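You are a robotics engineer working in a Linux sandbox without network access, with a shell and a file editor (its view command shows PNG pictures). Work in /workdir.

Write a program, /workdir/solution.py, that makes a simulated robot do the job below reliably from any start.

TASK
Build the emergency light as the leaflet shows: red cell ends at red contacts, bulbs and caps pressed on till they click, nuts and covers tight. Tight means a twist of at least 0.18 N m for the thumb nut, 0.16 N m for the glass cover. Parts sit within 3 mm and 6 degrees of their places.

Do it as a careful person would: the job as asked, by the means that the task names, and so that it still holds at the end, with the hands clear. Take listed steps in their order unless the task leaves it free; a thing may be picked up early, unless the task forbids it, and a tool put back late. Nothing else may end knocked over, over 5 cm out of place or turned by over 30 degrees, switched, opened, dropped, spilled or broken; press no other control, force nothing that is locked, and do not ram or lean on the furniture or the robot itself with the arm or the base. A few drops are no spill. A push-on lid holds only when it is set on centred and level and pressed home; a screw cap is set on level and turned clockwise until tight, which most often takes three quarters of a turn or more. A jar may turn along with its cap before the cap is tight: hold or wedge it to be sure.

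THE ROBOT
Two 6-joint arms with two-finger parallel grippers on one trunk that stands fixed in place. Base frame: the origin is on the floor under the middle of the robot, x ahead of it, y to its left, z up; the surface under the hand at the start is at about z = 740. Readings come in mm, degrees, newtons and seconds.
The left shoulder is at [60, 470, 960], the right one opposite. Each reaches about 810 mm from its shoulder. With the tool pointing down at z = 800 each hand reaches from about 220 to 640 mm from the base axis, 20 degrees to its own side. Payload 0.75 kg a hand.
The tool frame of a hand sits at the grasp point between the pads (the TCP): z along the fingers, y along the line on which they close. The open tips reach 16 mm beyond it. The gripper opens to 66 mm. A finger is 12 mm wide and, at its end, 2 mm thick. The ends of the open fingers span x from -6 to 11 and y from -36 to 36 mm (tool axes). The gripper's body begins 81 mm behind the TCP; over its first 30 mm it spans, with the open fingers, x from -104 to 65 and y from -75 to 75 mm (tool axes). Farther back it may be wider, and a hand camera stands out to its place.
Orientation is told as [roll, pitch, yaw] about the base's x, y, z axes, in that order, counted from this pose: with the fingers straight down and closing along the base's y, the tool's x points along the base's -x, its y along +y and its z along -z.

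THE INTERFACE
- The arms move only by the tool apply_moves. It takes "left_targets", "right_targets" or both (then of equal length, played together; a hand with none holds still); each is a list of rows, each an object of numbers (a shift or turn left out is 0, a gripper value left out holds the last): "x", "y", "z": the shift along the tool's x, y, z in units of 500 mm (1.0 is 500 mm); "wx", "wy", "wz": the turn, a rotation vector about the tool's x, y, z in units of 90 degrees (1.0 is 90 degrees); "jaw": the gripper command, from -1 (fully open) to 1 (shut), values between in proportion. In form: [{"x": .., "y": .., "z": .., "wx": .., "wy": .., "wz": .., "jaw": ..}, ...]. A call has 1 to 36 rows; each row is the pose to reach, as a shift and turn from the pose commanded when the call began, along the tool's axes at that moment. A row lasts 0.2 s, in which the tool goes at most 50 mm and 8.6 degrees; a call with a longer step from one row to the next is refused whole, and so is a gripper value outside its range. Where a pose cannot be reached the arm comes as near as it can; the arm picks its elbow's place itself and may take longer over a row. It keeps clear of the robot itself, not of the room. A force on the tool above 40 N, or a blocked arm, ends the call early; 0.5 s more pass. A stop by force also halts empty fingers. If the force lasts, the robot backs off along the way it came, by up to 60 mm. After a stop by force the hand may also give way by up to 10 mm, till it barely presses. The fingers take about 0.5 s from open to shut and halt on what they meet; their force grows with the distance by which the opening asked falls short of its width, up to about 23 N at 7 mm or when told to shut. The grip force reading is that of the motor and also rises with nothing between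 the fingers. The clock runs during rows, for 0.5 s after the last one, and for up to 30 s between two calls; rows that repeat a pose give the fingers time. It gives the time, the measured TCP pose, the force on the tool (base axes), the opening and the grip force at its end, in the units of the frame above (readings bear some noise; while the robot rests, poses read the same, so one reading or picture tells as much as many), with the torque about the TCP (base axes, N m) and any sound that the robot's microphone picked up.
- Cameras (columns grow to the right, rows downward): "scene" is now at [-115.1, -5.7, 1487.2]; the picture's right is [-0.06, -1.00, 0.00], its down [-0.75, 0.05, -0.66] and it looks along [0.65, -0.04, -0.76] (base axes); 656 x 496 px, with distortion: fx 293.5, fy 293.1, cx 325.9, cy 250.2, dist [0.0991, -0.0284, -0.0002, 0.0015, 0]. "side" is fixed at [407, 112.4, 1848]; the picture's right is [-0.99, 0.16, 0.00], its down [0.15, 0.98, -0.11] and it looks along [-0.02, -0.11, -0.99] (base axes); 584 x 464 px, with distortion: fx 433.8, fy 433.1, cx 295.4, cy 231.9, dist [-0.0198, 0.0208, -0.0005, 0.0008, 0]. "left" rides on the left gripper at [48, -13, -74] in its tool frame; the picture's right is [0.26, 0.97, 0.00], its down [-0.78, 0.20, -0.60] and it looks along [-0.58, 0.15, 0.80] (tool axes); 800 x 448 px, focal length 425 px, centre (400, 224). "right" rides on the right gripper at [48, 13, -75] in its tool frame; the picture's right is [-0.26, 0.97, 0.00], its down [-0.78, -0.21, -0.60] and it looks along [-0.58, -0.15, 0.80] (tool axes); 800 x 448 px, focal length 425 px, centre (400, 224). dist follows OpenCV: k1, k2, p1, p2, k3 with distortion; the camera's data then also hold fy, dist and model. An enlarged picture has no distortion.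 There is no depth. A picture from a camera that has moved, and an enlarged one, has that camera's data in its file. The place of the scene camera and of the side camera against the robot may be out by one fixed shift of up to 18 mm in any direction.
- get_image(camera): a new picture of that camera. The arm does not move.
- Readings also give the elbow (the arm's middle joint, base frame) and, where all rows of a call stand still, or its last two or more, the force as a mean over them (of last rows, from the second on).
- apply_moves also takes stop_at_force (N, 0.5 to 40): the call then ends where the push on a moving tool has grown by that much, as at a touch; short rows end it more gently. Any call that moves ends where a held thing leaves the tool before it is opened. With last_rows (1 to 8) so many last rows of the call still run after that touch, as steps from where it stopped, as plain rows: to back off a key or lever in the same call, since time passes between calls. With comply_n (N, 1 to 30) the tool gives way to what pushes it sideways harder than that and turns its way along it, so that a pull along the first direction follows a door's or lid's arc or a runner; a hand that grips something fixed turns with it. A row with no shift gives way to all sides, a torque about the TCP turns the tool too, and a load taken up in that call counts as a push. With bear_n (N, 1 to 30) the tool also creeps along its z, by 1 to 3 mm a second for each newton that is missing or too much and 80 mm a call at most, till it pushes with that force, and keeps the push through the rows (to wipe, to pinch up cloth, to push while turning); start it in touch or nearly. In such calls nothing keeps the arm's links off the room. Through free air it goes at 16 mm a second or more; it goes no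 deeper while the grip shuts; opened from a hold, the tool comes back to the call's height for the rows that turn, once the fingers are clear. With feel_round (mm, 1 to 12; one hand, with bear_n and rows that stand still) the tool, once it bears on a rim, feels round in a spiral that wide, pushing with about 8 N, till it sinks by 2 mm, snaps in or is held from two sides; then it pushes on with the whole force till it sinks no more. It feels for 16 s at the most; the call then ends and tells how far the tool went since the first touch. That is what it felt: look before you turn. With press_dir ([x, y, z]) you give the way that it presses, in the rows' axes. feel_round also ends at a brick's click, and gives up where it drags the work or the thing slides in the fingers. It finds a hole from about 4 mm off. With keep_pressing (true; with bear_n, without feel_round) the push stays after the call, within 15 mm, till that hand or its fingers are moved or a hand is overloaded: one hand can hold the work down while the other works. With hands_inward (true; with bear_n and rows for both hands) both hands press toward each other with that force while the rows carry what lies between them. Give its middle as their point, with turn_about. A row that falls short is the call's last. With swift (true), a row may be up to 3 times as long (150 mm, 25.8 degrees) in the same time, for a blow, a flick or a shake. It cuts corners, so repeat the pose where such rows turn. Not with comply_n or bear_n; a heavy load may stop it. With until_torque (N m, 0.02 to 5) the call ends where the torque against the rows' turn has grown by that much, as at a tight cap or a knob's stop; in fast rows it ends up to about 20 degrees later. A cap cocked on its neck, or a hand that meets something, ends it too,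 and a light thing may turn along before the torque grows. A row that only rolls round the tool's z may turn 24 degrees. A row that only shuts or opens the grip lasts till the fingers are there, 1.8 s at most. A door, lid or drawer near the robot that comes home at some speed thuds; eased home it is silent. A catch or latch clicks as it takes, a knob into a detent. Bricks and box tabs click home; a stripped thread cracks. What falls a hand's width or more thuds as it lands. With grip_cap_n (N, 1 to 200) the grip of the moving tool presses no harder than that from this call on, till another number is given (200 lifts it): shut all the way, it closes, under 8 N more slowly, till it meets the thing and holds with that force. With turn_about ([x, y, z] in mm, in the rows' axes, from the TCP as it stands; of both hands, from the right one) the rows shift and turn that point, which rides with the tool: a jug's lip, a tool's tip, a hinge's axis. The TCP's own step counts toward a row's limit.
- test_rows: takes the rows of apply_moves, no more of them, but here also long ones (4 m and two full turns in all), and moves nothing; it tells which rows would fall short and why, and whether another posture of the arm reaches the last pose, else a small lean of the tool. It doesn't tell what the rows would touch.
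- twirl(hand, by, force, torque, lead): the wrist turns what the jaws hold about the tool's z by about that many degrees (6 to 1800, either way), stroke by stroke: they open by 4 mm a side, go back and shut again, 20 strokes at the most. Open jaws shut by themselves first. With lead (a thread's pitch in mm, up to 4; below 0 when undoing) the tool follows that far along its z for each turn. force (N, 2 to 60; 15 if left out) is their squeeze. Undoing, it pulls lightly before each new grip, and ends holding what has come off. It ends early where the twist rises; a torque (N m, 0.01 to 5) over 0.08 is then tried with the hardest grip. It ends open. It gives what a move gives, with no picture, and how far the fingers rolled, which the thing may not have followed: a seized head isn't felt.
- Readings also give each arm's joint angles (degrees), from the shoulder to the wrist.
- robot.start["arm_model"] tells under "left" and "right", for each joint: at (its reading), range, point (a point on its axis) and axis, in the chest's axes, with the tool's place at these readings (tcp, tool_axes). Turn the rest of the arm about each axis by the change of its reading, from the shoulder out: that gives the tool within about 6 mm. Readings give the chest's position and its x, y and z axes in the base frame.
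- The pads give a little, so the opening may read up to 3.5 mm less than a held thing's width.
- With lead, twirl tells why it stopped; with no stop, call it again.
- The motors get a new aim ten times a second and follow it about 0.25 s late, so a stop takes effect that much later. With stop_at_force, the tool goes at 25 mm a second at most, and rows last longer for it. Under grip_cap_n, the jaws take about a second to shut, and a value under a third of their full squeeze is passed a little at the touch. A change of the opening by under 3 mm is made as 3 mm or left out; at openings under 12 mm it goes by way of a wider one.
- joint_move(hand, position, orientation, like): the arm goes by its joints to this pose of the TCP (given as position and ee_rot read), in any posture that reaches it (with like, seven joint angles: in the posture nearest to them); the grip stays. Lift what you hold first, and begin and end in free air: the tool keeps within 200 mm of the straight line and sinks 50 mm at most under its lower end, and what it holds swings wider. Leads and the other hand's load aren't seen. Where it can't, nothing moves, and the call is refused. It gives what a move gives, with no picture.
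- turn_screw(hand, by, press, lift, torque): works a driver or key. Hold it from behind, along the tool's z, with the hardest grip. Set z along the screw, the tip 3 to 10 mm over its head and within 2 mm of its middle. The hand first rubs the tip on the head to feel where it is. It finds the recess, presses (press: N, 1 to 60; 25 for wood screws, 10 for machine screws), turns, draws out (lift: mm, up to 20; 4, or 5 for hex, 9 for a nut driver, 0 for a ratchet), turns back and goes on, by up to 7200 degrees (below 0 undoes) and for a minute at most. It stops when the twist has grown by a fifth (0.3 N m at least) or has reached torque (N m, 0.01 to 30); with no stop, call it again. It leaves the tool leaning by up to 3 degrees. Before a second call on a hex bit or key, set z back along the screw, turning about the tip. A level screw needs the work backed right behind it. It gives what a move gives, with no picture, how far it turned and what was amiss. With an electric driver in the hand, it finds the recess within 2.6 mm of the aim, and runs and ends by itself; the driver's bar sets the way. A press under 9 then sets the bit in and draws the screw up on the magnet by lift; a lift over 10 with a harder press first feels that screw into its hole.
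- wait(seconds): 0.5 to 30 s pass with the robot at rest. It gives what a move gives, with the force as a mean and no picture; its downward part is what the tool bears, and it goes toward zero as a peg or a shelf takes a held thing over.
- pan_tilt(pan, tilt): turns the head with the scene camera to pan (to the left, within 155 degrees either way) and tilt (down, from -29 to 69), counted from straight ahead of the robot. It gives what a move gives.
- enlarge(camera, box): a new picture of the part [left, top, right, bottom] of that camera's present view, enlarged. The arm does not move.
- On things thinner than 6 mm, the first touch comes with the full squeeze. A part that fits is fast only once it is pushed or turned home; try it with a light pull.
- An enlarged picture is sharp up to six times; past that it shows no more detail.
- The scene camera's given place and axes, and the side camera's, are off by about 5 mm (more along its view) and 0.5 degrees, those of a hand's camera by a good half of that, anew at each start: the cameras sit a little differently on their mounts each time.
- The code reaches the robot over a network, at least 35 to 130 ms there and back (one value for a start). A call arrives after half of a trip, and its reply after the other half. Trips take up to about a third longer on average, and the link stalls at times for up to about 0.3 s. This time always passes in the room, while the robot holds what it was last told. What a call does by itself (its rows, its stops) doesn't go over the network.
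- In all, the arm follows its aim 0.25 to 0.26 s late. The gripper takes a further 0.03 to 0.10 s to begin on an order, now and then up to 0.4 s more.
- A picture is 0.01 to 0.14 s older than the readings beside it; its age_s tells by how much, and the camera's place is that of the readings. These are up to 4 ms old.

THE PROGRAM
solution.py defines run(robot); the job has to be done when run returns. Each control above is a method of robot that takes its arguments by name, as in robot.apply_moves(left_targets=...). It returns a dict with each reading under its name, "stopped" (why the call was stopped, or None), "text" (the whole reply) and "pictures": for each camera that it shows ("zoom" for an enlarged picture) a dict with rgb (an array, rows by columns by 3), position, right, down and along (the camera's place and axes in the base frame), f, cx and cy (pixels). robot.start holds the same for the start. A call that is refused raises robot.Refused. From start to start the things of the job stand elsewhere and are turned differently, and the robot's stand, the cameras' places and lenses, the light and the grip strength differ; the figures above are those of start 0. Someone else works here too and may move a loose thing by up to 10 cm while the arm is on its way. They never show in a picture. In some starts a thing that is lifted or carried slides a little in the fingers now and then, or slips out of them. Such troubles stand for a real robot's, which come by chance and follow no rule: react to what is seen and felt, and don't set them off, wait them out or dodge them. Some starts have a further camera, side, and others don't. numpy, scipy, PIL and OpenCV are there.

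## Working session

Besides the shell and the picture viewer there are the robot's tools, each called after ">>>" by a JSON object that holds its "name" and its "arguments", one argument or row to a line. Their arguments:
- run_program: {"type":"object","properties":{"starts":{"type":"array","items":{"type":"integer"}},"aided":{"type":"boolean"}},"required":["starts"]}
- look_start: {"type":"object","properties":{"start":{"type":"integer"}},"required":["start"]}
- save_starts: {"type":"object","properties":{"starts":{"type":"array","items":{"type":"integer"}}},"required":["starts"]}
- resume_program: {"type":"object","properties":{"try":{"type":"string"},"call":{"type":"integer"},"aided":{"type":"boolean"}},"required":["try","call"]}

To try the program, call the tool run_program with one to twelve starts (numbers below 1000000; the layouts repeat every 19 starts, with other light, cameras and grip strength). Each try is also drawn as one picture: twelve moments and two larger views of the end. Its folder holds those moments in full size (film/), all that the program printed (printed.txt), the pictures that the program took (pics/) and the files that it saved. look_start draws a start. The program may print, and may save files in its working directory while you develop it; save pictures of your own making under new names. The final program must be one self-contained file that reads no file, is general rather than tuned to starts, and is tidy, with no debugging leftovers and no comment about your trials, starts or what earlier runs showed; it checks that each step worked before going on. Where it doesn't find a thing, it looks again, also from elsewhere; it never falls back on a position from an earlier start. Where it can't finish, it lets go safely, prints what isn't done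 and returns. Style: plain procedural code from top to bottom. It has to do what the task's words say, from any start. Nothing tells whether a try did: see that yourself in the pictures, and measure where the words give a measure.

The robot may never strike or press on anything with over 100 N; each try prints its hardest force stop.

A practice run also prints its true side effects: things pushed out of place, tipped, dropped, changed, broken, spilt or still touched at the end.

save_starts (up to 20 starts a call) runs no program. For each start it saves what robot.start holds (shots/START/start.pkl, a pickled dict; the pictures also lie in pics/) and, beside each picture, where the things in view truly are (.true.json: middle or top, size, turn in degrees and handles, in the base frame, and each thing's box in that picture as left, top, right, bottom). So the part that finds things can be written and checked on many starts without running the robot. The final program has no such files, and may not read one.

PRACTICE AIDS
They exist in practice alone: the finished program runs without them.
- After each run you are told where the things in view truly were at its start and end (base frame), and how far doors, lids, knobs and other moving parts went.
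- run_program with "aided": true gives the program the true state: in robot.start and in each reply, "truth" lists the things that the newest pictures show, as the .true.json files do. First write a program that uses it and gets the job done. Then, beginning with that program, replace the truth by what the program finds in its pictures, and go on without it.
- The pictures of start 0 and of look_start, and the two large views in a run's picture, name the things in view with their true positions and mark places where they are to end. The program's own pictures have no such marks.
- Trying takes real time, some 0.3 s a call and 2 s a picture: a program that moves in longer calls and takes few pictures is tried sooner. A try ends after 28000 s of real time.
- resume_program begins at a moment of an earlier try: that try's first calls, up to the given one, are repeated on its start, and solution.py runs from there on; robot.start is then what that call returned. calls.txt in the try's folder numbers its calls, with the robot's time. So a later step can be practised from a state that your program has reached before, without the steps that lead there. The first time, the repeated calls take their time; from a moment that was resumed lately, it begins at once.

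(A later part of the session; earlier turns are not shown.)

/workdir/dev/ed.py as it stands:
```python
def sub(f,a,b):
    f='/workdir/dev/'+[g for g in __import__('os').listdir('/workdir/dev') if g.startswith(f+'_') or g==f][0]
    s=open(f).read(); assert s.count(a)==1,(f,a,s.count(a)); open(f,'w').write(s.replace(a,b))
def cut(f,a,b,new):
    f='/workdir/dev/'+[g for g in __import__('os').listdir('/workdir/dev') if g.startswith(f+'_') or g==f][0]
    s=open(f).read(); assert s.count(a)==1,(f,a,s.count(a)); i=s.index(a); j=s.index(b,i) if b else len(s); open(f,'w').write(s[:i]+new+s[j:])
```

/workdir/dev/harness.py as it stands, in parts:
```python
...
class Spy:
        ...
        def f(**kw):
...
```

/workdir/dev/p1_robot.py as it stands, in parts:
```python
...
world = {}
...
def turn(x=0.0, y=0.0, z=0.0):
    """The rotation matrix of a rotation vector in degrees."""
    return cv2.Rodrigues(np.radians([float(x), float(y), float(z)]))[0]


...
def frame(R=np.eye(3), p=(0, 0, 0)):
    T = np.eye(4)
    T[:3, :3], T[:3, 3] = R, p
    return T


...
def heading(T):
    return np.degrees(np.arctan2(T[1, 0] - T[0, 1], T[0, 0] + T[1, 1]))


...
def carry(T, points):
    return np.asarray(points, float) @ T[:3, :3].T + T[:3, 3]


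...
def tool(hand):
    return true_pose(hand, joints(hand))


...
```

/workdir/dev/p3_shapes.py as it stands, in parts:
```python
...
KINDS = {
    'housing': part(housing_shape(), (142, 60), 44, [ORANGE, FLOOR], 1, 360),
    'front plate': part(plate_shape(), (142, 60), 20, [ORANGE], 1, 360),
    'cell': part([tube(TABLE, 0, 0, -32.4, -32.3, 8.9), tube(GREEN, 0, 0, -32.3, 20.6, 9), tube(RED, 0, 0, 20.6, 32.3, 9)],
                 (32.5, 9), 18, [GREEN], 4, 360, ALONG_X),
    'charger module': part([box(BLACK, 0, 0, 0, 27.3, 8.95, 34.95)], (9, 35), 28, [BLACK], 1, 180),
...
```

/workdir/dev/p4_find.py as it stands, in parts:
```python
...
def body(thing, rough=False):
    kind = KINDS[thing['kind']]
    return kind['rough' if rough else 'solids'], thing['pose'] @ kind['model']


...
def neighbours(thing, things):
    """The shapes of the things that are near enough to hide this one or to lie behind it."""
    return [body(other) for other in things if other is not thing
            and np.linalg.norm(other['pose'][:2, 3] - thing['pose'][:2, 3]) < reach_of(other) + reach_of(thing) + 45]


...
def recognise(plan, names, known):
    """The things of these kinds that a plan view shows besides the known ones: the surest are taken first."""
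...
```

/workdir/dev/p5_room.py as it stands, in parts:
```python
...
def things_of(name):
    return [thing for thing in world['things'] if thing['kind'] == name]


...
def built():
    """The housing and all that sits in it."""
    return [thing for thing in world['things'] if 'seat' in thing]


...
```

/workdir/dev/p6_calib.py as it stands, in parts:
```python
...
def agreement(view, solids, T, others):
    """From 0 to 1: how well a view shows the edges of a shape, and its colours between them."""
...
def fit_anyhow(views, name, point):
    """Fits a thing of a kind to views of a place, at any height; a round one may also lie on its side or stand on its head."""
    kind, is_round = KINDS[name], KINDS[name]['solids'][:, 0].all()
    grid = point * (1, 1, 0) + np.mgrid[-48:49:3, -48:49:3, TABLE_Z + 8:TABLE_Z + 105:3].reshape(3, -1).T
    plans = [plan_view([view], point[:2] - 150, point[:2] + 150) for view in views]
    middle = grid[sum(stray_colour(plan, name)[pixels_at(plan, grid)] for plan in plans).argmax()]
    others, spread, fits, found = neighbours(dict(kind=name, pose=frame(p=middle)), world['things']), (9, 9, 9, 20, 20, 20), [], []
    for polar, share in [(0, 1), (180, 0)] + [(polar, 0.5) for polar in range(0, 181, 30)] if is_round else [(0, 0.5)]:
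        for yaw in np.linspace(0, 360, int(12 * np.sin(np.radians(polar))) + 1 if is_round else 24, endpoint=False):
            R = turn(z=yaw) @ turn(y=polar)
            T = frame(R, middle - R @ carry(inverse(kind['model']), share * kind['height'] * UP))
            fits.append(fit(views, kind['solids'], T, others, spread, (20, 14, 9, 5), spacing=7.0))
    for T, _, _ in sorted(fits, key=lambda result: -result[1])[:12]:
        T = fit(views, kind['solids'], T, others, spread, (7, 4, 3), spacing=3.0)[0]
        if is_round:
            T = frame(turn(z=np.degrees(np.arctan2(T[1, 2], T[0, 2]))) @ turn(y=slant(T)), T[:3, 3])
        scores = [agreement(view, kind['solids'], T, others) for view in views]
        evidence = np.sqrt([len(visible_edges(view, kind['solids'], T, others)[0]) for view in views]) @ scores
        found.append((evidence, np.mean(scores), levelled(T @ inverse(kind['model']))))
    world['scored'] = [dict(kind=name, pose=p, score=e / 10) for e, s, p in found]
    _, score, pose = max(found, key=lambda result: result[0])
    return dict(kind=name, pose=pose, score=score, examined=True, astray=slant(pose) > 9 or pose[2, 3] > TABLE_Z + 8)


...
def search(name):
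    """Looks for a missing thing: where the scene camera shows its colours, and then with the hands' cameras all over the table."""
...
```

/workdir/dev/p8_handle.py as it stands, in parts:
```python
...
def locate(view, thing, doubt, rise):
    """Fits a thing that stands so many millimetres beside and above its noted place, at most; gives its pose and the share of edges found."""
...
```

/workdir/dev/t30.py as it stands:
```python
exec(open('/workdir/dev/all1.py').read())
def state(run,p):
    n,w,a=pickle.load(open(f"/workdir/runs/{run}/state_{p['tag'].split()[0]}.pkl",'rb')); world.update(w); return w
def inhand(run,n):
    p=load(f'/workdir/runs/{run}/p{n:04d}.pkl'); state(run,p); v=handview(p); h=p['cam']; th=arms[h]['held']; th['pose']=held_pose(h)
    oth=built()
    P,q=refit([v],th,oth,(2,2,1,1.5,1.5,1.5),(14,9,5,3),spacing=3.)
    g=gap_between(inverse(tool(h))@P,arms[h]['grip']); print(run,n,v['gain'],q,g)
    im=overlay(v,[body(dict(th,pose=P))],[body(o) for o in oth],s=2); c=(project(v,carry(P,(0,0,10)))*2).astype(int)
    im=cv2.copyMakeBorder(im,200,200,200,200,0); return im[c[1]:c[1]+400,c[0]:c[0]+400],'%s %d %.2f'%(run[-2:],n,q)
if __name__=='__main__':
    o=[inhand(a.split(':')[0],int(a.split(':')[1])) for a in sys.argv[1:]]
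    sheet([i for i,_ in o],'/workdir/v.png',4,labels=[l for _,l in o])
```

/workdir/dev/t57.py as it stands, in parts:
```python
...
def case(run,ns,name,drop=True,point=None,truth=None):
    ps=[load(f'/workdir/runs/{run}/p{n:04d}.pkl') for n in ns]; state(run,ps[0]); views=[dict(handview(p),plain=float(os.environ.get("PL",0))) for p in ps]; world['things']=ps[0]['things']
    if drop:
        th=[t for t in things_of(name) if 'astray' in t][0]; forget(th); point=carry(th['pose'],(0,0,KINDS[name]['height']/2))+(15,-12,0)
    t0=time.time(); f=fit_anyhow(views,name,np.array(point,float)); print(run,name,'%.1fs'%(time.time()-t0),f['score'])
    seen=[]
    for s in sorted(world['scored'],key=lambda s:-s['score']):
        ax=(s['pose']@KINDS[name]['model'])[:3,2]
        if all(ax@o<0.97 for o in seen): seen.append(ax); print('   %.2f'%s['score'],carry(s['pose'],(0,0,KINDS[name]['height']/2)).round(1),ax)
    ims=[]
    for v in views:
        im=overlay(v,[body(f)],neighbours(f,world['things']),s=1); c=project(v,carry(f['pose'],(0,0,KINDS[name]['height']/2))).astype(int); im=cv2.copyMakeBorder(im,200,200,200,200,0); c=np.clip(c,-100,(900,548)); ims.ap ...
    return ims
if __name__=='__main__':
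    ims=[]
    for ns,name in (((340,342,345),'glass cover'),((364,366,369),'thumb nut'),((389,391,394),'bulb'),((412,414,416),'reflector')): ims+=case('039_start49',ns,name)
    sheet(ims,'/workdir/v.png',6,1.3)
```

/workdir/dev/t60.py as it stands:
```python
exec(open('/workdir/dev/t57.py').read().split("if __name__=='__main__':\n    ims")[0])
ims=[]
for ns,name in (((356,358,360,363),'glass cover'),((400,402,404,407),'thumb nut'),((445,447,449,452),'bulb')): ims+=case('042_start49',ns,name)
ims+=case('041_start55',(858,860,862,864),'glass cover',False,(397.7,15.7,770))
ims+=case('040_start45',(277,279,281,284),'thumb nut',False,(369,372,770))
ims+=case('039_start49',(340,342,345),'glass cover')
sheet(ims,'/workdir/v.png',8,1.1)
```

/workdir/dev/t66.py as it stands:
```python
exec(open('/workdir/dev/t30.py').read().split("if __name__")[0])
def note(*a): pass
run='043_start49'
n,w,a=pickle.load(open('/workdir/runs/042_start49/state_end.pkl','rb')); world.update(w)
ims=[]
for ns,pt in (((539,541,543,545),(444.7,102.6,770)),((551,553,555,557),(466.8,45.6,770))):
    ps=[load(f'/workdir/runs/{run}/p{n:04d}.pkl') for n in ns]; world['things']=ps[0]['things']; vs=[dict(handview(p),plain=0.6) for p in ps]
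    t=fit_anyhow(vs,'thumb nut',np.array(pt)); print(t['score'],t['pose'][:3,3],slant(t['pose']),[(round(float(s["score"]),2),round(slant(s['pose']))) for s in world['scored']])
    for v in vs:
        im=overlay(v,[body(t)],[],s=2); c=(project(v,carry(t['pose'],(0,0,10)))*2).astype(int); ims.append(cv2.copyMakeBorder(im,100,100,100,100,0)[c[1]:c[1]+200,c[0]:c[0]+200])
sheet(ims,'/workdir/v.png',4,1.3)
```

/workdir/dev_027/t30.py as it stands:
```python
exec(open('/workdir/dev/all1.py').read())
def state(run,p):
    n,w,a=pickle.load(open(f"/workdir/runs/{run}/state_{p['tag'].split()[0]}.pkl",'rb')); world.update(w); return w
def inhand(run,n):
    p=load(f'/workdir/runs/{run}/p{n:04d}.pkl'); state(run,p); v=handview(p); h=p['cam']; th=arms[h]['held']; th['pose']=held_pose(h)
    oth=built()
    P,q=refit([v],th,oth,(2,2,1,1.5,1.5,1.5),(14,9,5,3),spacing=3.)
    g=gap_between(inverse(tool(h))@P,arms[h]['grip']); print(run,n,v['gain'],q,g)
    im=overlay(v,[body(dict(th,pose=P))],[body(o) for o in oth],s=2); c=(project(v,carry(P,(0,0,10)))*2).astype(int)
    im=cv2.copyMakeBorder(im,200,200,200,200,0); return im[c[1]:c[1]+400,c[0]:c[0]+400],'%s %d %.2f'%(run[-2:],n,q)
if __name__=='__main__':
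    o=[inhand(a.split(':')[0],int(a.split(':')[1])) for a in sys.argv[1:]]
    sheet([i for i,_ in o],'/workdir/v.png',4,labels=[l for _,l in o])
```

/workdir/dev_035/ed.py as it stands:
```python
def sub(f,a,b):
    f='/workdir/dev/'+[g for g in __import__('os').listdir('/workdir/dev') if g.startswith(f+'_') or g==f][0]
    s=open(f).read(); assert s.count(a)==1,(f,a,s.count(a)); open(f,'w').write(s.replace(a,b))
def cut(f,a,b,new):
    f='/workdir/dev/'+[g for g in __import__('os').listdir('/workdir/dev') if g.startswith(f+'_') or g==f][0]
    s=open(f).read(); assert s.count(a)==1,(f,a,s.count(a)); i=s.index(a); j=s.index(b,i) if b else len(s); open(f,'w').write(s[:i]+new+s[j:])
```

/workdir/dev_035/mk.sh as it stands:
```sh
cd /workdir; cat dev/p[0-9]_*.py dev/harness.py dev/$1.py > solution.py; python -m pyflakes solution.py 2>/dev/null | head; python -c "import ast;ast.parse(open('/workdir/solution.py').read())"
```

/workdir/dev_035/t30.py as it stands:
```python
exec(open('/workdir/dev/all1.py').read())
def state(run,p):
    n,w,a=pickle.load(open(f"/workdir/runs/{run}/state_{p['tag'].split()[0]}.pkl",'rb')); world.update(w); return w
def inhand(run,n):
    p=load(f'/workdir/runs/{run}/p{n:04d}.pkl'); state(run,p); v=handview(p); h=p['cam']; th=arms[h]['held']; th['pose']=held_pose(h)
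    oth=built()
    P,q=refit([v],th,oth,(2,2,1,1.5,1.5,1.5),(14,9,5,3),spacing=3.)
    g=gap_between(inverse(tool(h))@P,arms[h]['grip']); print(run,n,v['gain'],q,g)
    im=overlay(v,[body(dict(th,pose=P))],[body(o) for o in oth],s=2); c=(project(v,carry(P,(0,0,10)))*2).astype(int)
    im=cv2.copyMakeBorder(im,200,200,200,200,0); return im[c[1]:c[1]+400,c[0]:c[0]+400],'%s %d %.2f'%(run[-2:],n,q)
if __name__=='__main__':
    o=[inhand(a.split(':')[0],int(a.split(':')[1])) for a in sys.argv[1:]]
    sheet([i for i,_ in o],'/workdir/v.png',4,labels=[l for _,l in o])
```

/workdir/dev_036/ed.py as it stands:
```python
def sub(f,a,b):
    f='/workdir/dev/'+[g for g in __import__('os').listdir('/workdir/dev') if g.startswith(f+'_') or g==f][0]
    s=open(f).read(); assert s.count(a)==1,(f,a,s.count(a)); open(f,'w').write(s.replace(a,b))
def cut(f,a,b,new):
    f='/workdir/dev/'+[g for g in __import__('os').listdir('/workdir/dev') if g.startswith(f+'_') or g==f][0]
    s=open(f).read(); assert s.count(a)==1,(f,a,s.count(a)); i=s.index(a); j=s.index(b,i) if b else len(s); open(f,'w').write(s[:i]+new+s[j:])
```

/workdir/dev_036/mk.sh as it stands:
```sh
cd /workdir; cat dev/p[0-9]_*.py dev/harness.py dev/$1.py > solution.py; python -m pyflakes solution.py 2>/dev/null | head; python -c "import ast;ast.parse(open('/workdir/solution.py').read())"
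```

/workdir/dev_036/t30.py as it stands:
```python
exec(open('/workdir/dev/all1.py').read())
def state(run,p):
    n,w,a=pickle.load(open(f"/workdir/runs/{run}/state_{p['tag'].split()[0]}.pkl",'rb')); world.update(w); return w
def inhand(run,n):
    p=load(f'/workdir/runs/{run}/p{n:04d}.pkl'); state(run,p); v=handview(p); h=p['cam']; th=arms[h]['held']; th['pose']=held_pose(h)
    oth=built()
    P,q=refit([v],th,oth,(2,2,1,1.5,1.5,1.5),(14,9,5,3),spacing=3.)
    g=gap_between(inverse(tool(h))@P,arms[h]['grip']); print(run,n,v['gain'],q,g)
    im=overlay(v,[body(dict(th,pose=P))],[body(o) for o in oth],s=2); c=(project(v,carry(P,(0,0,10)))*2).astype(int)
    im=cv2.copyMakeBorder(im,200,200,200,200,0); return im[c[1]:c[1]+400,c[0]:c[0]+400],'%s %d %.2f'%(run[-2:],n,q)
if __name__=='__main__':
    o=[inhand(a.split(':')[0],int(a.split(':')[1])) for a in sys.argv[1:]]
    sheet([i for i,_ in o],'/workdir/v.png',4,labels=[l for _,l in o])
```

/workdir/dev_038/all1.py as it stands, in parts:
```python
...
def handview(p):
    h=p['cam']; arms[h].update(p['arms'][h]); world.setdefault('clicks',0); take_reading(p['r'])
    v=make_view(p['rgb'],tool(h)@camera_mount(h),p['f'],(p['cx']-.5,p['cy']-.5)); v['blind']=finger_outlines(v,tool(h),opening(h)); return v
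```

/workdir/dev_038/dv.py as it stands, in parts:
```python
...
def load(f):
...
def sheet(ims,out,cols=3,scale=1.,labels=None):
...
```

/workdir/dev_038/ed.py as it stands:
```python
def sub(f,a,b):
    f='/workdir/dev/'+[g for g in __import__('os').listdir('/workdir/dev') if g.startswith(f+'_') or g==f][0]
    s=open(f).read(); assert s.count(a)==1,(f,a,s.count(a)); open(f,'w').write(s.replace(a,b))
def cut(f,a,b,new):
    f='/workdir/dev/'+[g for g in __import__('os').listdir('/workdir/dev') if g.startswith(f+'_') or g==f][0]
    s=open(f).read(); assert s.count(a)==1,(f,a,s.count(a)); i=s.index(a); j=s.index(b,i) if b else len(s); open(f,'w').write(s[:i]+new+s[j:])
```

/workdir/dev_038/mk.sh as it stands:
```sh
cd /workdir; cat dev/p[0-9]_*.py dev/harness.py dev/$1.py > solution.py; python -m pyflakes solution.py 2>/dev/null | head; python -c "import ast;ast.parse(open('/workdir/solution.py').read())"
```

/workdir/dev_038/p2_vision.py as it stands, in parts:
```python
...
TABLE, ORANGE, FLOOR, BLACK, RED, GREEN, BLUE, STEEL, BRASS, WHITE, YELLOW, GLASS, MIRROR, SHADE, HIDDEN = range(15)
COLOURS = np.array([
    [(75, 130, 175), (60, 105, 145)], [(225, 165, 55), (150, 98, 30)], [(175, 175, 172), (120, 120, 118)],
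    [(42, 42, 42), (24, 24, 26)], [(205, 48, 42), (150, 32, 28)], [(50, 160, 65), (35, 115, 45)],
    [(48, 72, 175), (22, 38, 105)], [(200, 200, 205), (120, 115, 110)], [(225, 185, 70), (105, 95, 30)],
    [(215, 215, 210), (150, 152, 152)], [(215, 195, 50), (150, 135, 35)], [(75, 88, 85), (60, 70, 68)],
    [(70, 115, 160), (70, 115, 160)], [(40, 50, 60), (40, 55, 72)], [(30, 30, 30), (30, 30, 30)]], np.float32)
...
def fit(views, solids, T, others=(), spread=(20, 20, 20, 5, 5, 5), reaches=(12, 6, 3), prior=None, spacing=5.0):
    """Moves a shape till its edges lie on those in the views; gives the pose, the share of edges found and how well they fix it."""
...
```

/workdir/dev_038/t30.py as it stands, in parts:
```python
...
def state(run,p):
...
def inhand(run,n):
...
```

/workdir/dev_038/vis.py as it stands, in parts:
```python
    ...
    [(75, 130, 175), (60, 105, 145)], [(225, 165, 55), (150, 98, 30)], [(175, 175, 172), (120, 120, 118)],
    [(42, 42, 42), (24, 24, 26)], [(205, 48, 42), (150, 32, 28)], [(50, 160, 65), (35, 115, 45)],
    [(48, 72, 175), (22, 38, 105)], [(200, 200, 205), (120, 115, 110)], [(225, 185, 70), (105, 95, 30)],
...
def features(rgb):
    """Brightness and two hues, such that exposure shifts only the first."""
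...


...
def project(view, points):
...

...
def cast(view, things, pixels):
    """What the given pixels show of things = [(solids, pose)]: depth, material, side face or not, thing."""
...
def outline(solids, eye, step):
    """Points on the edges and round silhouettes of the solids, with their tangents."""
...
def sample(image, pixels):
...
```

```bash
cd /workdir && export OMP_NUM_THREADS=1 && cat > dev/t70.py <<'E'
exec(open('/workdir/dev/t57.py').read().split("if __name__=='__main__':\n    ims")[0])
os.environ['PL']='0.6'
def last4(run,n): return [m for m in sorted(int(f[-8:-4]) for f in glob.glob(f'/workdir/runs/{run}/p*.pkl')) if m<=n][-4:]
ims=[]
for run,n,pt in (('047_start50',93,(490,217.1,770)),('047_start50',654,(467,214,770)),('047_start52',92,(473.5,152,770)),('047_start53',100,(508.9,214,770)),('047_start56',98,(392,102,770))):
    ims+=case(run,last4(run,n),'cell',False,pt)
sheet(ims,'/workdir/v.png',4,1.5)
E
python dev/t70.py | grep -A2 '^0'
```

```text
047_start50 cell 4.5s 0.15818840718580585
   0.51 [458.  212.9 772.3] [-0.98 -0.08  0.17]
   0.49 [452.4 210.3 766.2] [-0.97 -0.18 -0.17]
--
047_start50 cell 4.8s 0.1777004081185715
   0.53 [427.6 228.3 777.7] [-0.81  0.54 -0.23]
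   0.34 [431.3 225.8 778.9] [ 0.81 -0.55  0.23]
--
047_start52 cell 4.4s 0.22609419065678688
   0.67 [481.  156.  766.2] [-0.95 -0.32  0.  ]
   0.42 [479.3 155.4 765.8] [0.93 0.31 0.21]
--
047_start53 cell 4.5s 0.21631439401023986
   0.68 [503.3 219.4 766.1] [ 0.88 -0.43 -0.17]
   0.41 [504.7 217.4 770.1] [ 0.83 -0.26 -0.5 ]
--
047_start56 cell 4.2s 0.13601709774822027
   0.43 [397.7  97.7 761. ] [ 0.16 -0.99  0.  ]
   0.39 [396.8 101.7 769.4] [ 0.14 -0.92  0.37]
```

View /workdir/v.png

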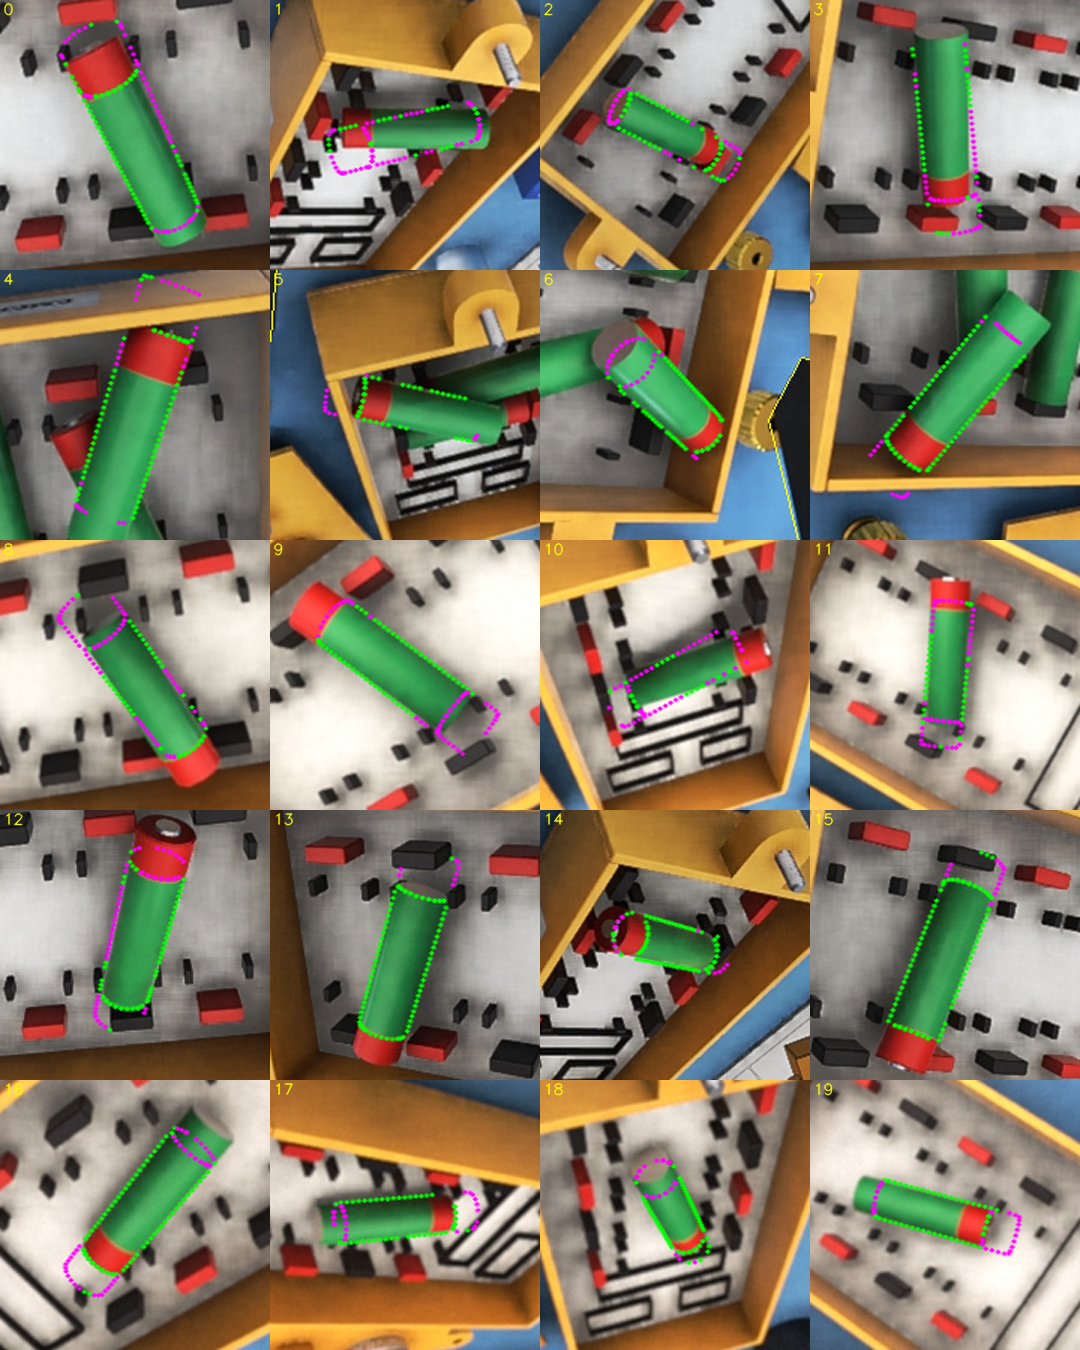

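```bash
cd /workdir && export OMP_NUM_THREADS=1 && python - <<'E'
exec(open('/workdir/dev/ed.py').read())
cut('p6',"    for polar, share in [(0, 1)","    for T, _, _ in sorted(fits","""    for polar, z in product(range(0, 181, 30) if is_round else [0], np.linspace(kind['solids'][:, 3].min(), kind['solids'][:, 4].max(), 7)[1::2]):
        for yaw in np.linspace(0, 360, int(12 * np.sin(np.radians(polar))) + 1 if is_round else 24, endpoint=False):
            R = turn(z=yaw) @ turn(y=polar)
            fits.append(fit(views, kind['solids'], frame(R, middle - R[:, 2] * z), others, spread, (20, 14, 9, 5), spacing=7.0))
""")
E
python dev/t70.py | grep -A2 '^0'; cp v.png v2.png; python dev/t66.py;  PL=0.6 python dev/t60.py 2>&1 | grep -A1 '^0'
```

```text
047_start50 cell 10.6s 0.19785228136775312
   0.61 [476.2 214.6 769.7] [0.98 0.18 0.  ]
   0.49 [452.4 210.2 766.2] [-0.97 -0.18 -0.17]
--
047_start50 cell 11.1s 0.21615612161503656
   0.71 [445.8 215.8 782.5] [ 0.8  -0.55  0.22]
   0.52 [427.6 228.3 777.7] [-0.81  0.54 -0.23]
--
047_start52 cell 10.4s 0.22516652626048977
   0.66 [480.1 155.6 766.1] [-0.93 -0.31 -0.19]
   0.59 [490.  157.8 774.7] [0.84 0.23 0.48]
--
047_start53 cell 10.3s 0.40187125597569007
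   1.29 [493.5 224.3 768. ] [-0.88  0.43  0.18]
   0.65 [503.3 219.4 766.1] [ 0.88 -0.44 -0.17]
--
047_start56 cell 9.4s 0.19370873398223457
   0.59 [394.2 119.9 761. ] [-0.15  0.99  0.  ]
   0.42 [397.7  97.7 761. ] [ 0.16 -0.99  0.  ]
0.4715795674056418 [469.69  88.37 811.44] 179.4344769230809 [(1.41, 179), (0.9, 162), (0.8, 19), (0.64, 32), (0.62, 32), (0.58, 148), (0.66, 176), (0.55, 158), (0.65, 62), (0.42, 68), (0.69, 165), (0.51, 30)]
0.4375494132992911 [470.06  88.27 811.28] 179.07153372379923 [(1.33, 179), (0.9, 0), (0.79, 158), (0.69, 24), (0.68, 147), (0.74, 23), (0.79, 158), (0.75, 148), (0.71, 161), (0.7, 33), (0.75, 161), (0.54, 89)]
042_start49 glass cover 10.6s 0.7115202575764261
   2.53 [ 368.5 -441.4  762.2] [ 0.02  0.02 -1.  ]
--
042_start49 thumb nut 7.7s 0.46422293961994976
   1.31 [349.  240.6 752.6] [-0.02  0.01 -1.  ]
--
042_start49 bulb 5.6s 0.7801096714461074
   1.74 [ 350.2 -241.5  755.9] [ 0.02 -0.01 -1.  ]
--
041_start55 glass cover 19.0s 0.7352256378061266
   2.90 [376.7  16.6 807.4] [0. 0. 1.]
--
040_start45 thumb nut 7.9s 0.38563052248228935
   0.91 [379.5 378.2 751.8] [-0.64 -0.76 -0.  ]
--
039_start49 glass cover 8.3s 0.7438129972669533
   1.75 [ 367.9 -418.4  770.7] [ 1.   -0.    0.03]
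```

View /workdir/v2.png

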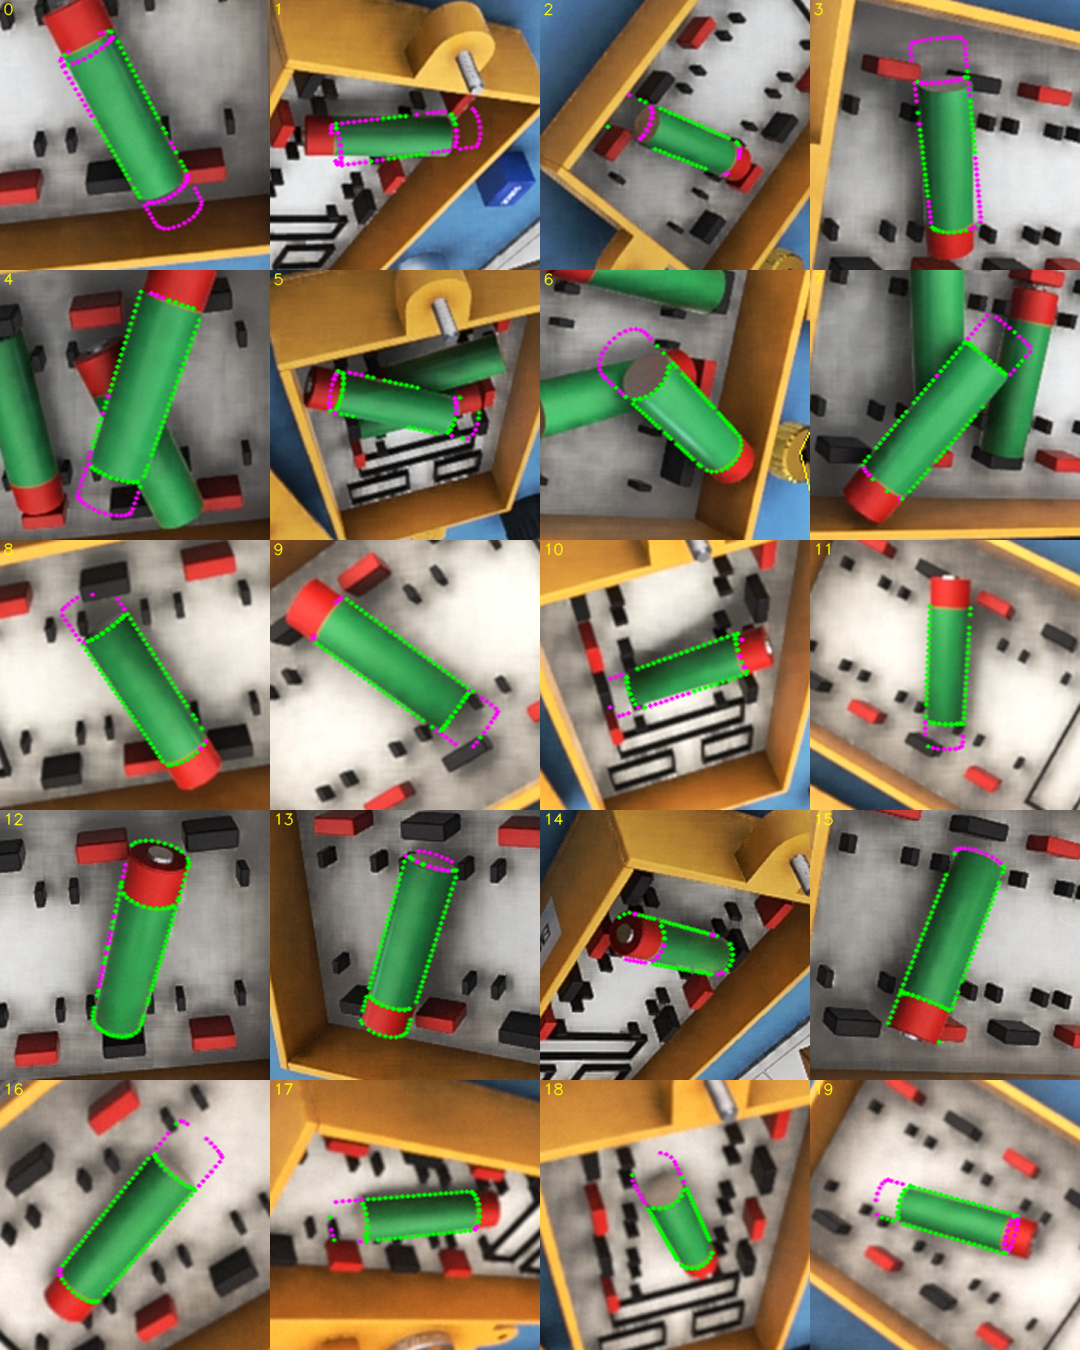

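```bash
cd /workdir && export OMP_NUM_THREADS=1 && python - <<'E'
exec(open('/workdir/dev/ed.py').read())
sub('p6',"np.linspace(kind['solids'][:, 3].min(), kind['solids'][:, 4].max(), 7)[1::2]","np.arange(kind['solids'][:, 3].min() + 5, kind['solids'][:, 4].max(), 9)")
s=open('/workdir/dev/t57.py').read().replace("    seen=[]\n","""    seen=[]
    for v in views:
        so,T=body(f); oth=neighbours(f,world['things']); T,q,_=fit([v],so,T,oth,(1.5,1.5,1.5,1,1,1),(4,3),spacing=3.)
        cor=project(v,carry(T,outline(so,(0,0,0),10)[0])); px=np.stack(np.meshgrid(*np.linspace(cor.min(0),cor.max(0),30).T),-1).reshape(-1,2); _,m,_,ow=cast(v,[(so,T)]+oth,px); k=KINDS[name]['keys'][0]; sel=(ow==0)&(m==k)
        if os.environ.get('V') and sel.any(): print('0    q %.2f a %.2f'%(q,agreement(v,so,T,oth)),np.median(sample(v['rgb'],px[sel][:,None])[:,0],0),v['gain'],np.median(sample(v['tint'],px[sel][:,None])[:,0],0)-v['tints'][k,0])
""")
open('/workdir/dev/t57.py','w').write(s)
E
V=1 python dev/t70.py | grep -A1 '^0' | grep -v '^--'; cp v.png v2.png
```

```text
047_start50 cell 23.3s 0.3117093433785764
0    q 0.80 a 0.35 [ 61. 155.  86.] [1.26 1.2  1.18] [-0.05  0.19 -0.32]
0    q 0.83 a 0.19 [ 57. 109.  68.] [1.22 1.17 1.15] [-0.18  0.29 -0.35]
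0    q 0.93 a 0.39 [ 48. 140.  74.] [1.11 1.06 1.05] [-0.06  0.09 -0.28]
0    q 0.85 a 0.32 [ 52. 143.  81.] [1.2  1.15 1.14] [-0.07  0.17 -0.32]
   0.96 [464.  212.5 768.3] [-0.97 -0.18 -0.16]
047_start50 cell 24.8s 0.3698986501915985
0    q 0.87 a 0.43 [ 55. 156.  87.] [1.18 1.12 1.1 ] [-0.    0.13 -0.31]
0    q 0.91 a 0.34 [ 53. 144.  83.] [1.14 1.1  1.09] [-0.02  0.18 -0.3 ]
0    q 0.88 a 0.28 [ 67.5 178.5 100. ] [1.27 1.22 1.2 ] [ 0.04  0.17 -0.33]
0    q 0.94 a 0.44 [ 58.  163.   88.5] [1.18 1.13 1.13] [-0.    0.14 -0.31]
   1.15 [436.9 222.  780.3] [-0.81  0.54 -0.23]
047_start52 cell 21.1s 0.38110821747967105
0    q 0.80 a 0.32 [ 53. 137.  74.] [1.4  1.32 1.26] [-0.19  0.19 -0.32]
0    q 0.95 a 0.45 [ 54. 146.  78.] [1.49 1.39 1.33] [-0.2   0.12 -0.29]
0    q 0.89 a 0.27 [ 44.  108.5  59. ] [1.4  1.32 1.27] [-0.35  0.23 -0.31]
0    q 0.85 a 0.44 [ 53. 144.  77.] [1.45 1.36 1.3 ] [-0.19  0.12 -0.28]
   1.16 [490.3 159.1 768.2] [0.92 0.32 0.22]
047_start53 cell 22.5s 0.40575382824725015
0    q 0.93 a 0.51 [ 52. 142.  75.] [1.19 1.14 1.11] [-0.07  0.08 -0.25]
0    q 0.95 a 0.39 [ 51. 126.  70.] [1.16 1.1  1.08] [-0.11  0.18 -0.3 ]
0    q 0.90 a 0.29 [ 53.  110.5  61. ] [1.07 1.02 1.  ] [-0.11  0.33 -0.27]
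0    q 0.85 a 0.46 [ 46. 128.  70.] [1.1  1.05 1.03] [-0.09  0.15 -0.28]
   1.31 [493.4 224.3 768. ] [-0.88  0.43  0.18]
047_start56 cell 22.3s 0.2886328610429321
0    q 0.76 a 0.31 [ 62. 151.  81.] [1.38 1.28 1.24] [-0.1  0.2 -0.3]
0    q 0.73 a 0.19 [ 58.5 126.   69.5] [1.27 1.18 1.14] [-0.13  0.28 -0.3 ]
0    q 0.87 a 0.32 [ 58. 152.  80.] [1.25 1.17 1.13] [-0.04  0.12 -0.25]
0    q 0.75 a 0.32 [ 69.5 159.   87. ] [1.41 1.32 1.27] [-0.07  0.21 -0.29]
   0.93 [395.9 109.  761.1] [ 0.16 -0.99  0.  ]
```

```bash
cd /workdir && export OMP_NUM_THREADS=1 && cat > dev/t71.py <<'E'
exec(open('/workdir/dev/t30.py').read().split("if __name__")[0])
def note(*a): pass
import collections,re
acc=collections.defaultdict(list)
for d in sorted(glob.glob('/workdir/runs/037_*')):
    run=d.split('/')[-1]
    for line in open(d+'/notes.txt'):
        w=line.split()
        if w[2]=='hover':
            q=float(re.search(r' (\d\.\d\d) \[',line).group(1))
            if q<0.75: continue
            name=line.split('hover ')[1].split(' 0.')[0].split(' 1.')[0]
            p=load(f'{d}/p{int(w[0]):04d}.pkl'); state(run,p); world['things']=p['things']; v=handview(p)
            th=min([t for t in things_of(name) if 'seat' not in t],key=lambda t:np.linalg.norm(t['pose'][:2,3]-tool(p['cam'])[:2,3]))
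            th['pose'],_=locate(v,th,18,4); so,T=body(th); oth=neighbours(th,world['things'])
            cor=project(v,carry(T,outline(so,(0,0,0),10)[0])); px=np.stack(np.meshgrid(*np.linspace(cor.min(0),cor.max(0),40).T),-1).reshape(-1,2); _,m,sd,ow=cast(v,[(so,T)]+oth,px)
            for k in set(m[ow==0])-{HIDDEN}:
                for s in (0,1):
                    sel=(ow==0)&(m==k)&(sd==s)
                    if sel.sum()>25: acc[name,int(k),s].append(np.median(sample(v['rgb'],px[sel][:,None])[:,0],0)/v['gain'])
names='TABLE ORANGE FLOOR BLACK RED GREEN BLUE STEEL BRASS WHITE YELLOW GLASS MIRROR SHADE'.split()
for (name,k,s),c in sorted(acc.items()): c=np.array(c); print(name,names[k],s,len(c),np.median(c,0).round(),COLOURS[k,s],features(np.median(c,0))-features(COLOURS[k,s]),features(c).std(0))
E
python dev/t71.py; ls dev/t*.py | tr '\n' ' '; ls shots | wc -l
```

```text
bulb WHITE 0 30 [203. 213. 212.] [215. 215. 210.] [-0.02 -0.04 -0.02] [0.03 0.01 0.01]
bulb WHITE 1 29 [111. 121. 129.] [150. 152. 152.] [-0.17 -0.06 -0.06] [0.08 0.02 0.02]
bulb YELLOW 0 30 [207. 191.  52.] [215. 195.  50.] [-0.01 -0.02 -0.05] [0.03 0.01 0.06]
cell TABLE 0 28 [41. 62. 80.] [ 75. 130. 175.] [-0.49  0.16  0.06] [0.07 0.08 0.04]
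cell RED 0 16 [72. 37. 48.] [205.  48.  42.] [-0.27 -0.73 -0.31] [0.18 0.18 0.06]
cell RED 1 48 [155.  41.  38.] [150.  32.  28.] [ 0.11 -0.15 -0.03] [0.05 0.08 0.02]
cell GREEN 1 48 [ 41. 116.  67.] [ 35. 115.  45.] [ 0.12  0.1  -0.31] [0.05 0.05 0.02]
charger module BLACK 0 10 [30. 32. 34.] [42. 42. 42.] [-0.16 -0.03 -0.05] [0.06 0.01 0.02]
charger module BLACK 1 7 [32. 40. 49.] [24. 24. 26.] [ 0.27 -0.17 -0.1 ] [0.16 0.04 0.04]
front plate ORANGE 0 12 [169. 128.  60.] [225. 165.  55.] [-0.11 -0.04 -0.31] [0.05 0.02 0.03]
front plate ORANGE 1 6 [84. 60. 27.] [150.  98.  30.] [-0.27 -0.09 -0.34] [0.02 0.01 0.04]
glass cover BLACK 0 43 [33. 34. 35.] [42. 42. 42.] [-0.12 -0.03 -0.03] [0.06 0.02 0.02]
glass cover BLACK 1 43 [23. 30. 38.] [24. 24. 26.] [ 0.1  -0.17 -0.13] [0.17 0.04 0.03]
glass cover GLASS 0 43 [66. 76. 76.] [75. 88. 85.] [-0.09  0.02 -0.02] [0.09 0.03 0.02]
green cap GREEN 0 15 [ 35. 141.  64.] [ 50. 160.  65.] [-0.11 -0.15 -0.11] [0.04 0.05 0.03]
green cap GREEN 1 15 [20. 73. 49.] [ 35. 115.  45.] [-0.18  0.03 -0.47] [0.19 0.13 0.1 ]
mains terminal BRASS 0 15 [145. 117.  54.] [225. 185.  70.] [-0.27  0.01 -0.21] [0.15 0.05 0.05]
mains terminal BRASS 1 1 [132. 109.  65.] [105.  95.  30.] [ 0.24  0.08 -0.47] [0. 0. 0.]
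mains terminal WHITE 0 15 [194. 198. 193.] [215. 215. 210.] [-0.07 -0.02  0.  ] [0.04 0.01 0.01]
mains terminal WHITE 1 14 [104. 115. 121.] [150. 152. 152.] [-0.21 -0.08 -0.04] [0.18 0.03 0.04]
red cap RED 0 17 [172.  42.  41.] [205.  48.  42.] [-0.07 -0.07 -0.08] [0.04 0.08 0.02]
red cap RED 1 16 [67. 27. 36.] [150.  32.  28.] [-0.17 -0.59 -0.29] [0.11 0.18 0.06]
reflector STEEL 0 29 [168. 176. 185.] [200. 200. 205.] [-0.1  -0.04 -0.02] [0.18 0.02 0.03]
reflector MIRROR 1 28 [ 53.  79. 102.] [ 70. 115. 160.] [-0.26  0.1   0.08] [0.15 0.1  0.07]
reflector SHADE 0 25 [21. 39. 59.] [40. 50. 60.] [-0.17 -0.26 -0.17] [0.14 0.06 0.05]
reflector SHADE 1 29 [29. 48. 67.] [40. 55. 72.] [-0.1  -0.12 -0.05] [0.16 0.11 0.07]
surge module BLUE 0 13 [ 43.  71. 149.] [ 48.  72. 175.] [-0.06 -0.06  0.13] [0.04 0.04 0.03]
surge module BLUE 1 12 [20. 40. 90.] [ 22.  38. 105.] [-0.04 -0.09  0.17] [0.16 0.06 0.06]
thumb nut BLACK 0 41 [18. 14.  6.] [42. 42. 42.] [-0.61  0.14  0.31] [0.07 0.04 0.04]
thumb nut BRASS 0 41 [171. 137.  53.] [225. 185.  70.] [-0.2   0.02 -0.05] [0.1  0.03 0.03]
thumb nut BRASS 1 41 [43. 57. 47.] [105.  95.  30.] [-0.22 -0.31 -0.77] [0.04 0.04 0.06]
dev/t1.py dev/t10.py dev/t11.py dev/t12.py dev/t13.py dev/t14.py dev/t15.py dev/t16.py dev/t17.py dev/t18.py dev/t19.py dev/t2.py dev/t20.py dev/t21.py dev/t22.py dev/t23.py dev/t24.py dev/t25.py dev/t26.py dev/t27.py dev/t28.py dev/t29.py dev/t3.py dev/t30.py dev/t31.py dev/t32.py dev/t33.py dev/t34.py dev/t35.py dev/t36.py dev/t37.py dev/t38.py dev/t39.py dev/t4.py dev/t40.py dev/t41.py dev/t42.py dev/t43.py dev/t44.py dev/t45.py dev/t46.py dev/t47.py dev/t48.py dev/t49.py dev/t5.py dev/t50.py dev/t51.py dev/t52.py dev/t53.py dev/t54.py dev/t55.py dev/t56.py dev/t57.py dev/t58.py dev/t59.py dev/t6.py dev/t60.py dev/t61.py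 dev/t62.py dev/t63.py dev/t64.py dev/t65.py dev/t66.py dev/t67.py dev/t68.py dev/t69.py dev/t7.py dev/t70.py dev/t71.py dev/t8.py dev/t9.py 19
```

```bash
cd /workdir && export OMP_NUM_THREADS=1 && cat > dev/t72.py <<'E'
# first survey of recorded runs: found things and scores
exec(open('/workdir/dev/t30.py').read().split("if __name__")[0])
def note(*a): pass
if len(sys.argv)>1: COLOURS[GREEN,1]=eval(sys.argv[1])
for d in sorted(glob.glob('/workdir/runs/037_*')+glob.glob('/workdir/runs/036_*'))[::2]:
    n,w,a=pickle.load(open(d+'/state_cell.pkl','rb')); world.update(w); world.setdefault('misses',[]); pl=w['room']['plan']; pl['tints']=features(np.minimum(COLOURS*pl['gain'],252))
    known=built(); f=recognise(pl,KINDS,known)
    old=[t for t in w['things'] if 'seat' not in t]
    err=max(min([np.linalg.norm(t['pose'][:2,3]-o['pose'][:2,3])+(abs((heading(t['pose'])-heading(o['pose'])+180)%360-180)>20)*99*(t['kind']=='cell') for o in old if o['kind']==t['kind']]+[999]) for t in f)
    print(d[-11:],len(f),len(old),'%.1f'%err,[round(t['score'],2) for t in f if t['kind'] in('cell','green cap')])
E
(python dev/t72.py > /tmp/a.txt &  python dev/t72.py '(40,115,65)' > /tmp/b.txt; wait); paste /tmp/a.txt /tmp/b.txt
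```

```text
036_start34 18 18 0.5 [0.79, 0.78, 0.76, 0.75, 0.86]	036_start34 18 18 0.5 [0.83, 0.79, 0.78, 0.75, 0.86]
036_start36 18 18 0.9 [0.92, 0.91, 0.81, 0.81, 0.86]	036_start36 18 18 0.9 [0.91, 0.9, 0.86, 0.83, 0.86]
036_start38 18 18 0.2 [0.92, 0.88, 0.88, 0.74, 0.85]	036_start38 18 18 0.4 [0.91, 0.86, 0.86, 0.76, 0.85]
036_start42 18 18 0.4 [0.87, 0.64, 0.64, 0.61, 0.86]	036_start42 18 18 2.2 [0.87, 0.82, 0.8, 0.65, 0.86]
036_start45 17 17 0.3 [0.88, 0.88, 0.8, 0.86]	036_start45 18 17 190.5 [0.91, 0.91, 0.83, 0.7, 0.86]
036_start47 18 18 0.4 [0.9, 0.88, 0.81, 0.7, 0.85]	036_start47 18 18 0.4 [0.93, 0.92, 0.85, 0.76, 0.85]
037_start38 18 18 0.0 [0.92, 0.88, 0.85, 0.73, 0.85]	037_start38 18 18 0.3 [0.92, 0.89, 0.86, 0.78, 0.85]
037_start45 17 17 0.0 [0.91, 0.88, 0.8, 0.86]	037_start45 18 17 190.6 [0.9, 0.88, 0.83, 0.66, 0.86]
037_start50 18 18 0.1 [0.85, 0.84, 0.7, 0.67, 0.86]	037_start50 18 18 1.1 [0.9, 0.89, 0.88, 0.68, 0.86]
037_start52 18 18 0.0 [0.79, 0.75, 0.71, 0.67, 0.85]	037_start52 18 18 0.6 [0.85, 0.83, 0.82, 0.78, 0.85]
037_start54 18 18 0.0 [0.9, 0.88, 0.88, 0.85, 0.86]	037_start54 18 18 0.2 [0.95, 0.93, 0.89, 0.86, 0.86]
037_start56 18 18 0.1 [0.92, 0.91, 0.9, 0.89, 0.85]	037_start56 18 18 0.1 [0.92, 0.92, 0.89, 0.86, 0.81]
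```

```bash
cd /workdir && python - <<'E'
exec(open('/workdir/dev/ed.py').read())
sub('p2',"[(50, 160, 65), (35, 115, 45)]","[(45, 155, 68), (40, 115, 65)]")
E
export OMP_NUM_THREADS=1; python dev/t70.py | grep '^0'; sh dev/mk.sh e25
```

```text
047_start50 cell 22.8s 0.5899743730156829
047_start50 cell 24.3s 0.3613928308598833
047_start52 cell 23.1s 0.6397438054494815
047_start53 cell 23.3s 0.5861401176325082
047_start56 cell 22.1s 0.510261993283504
```

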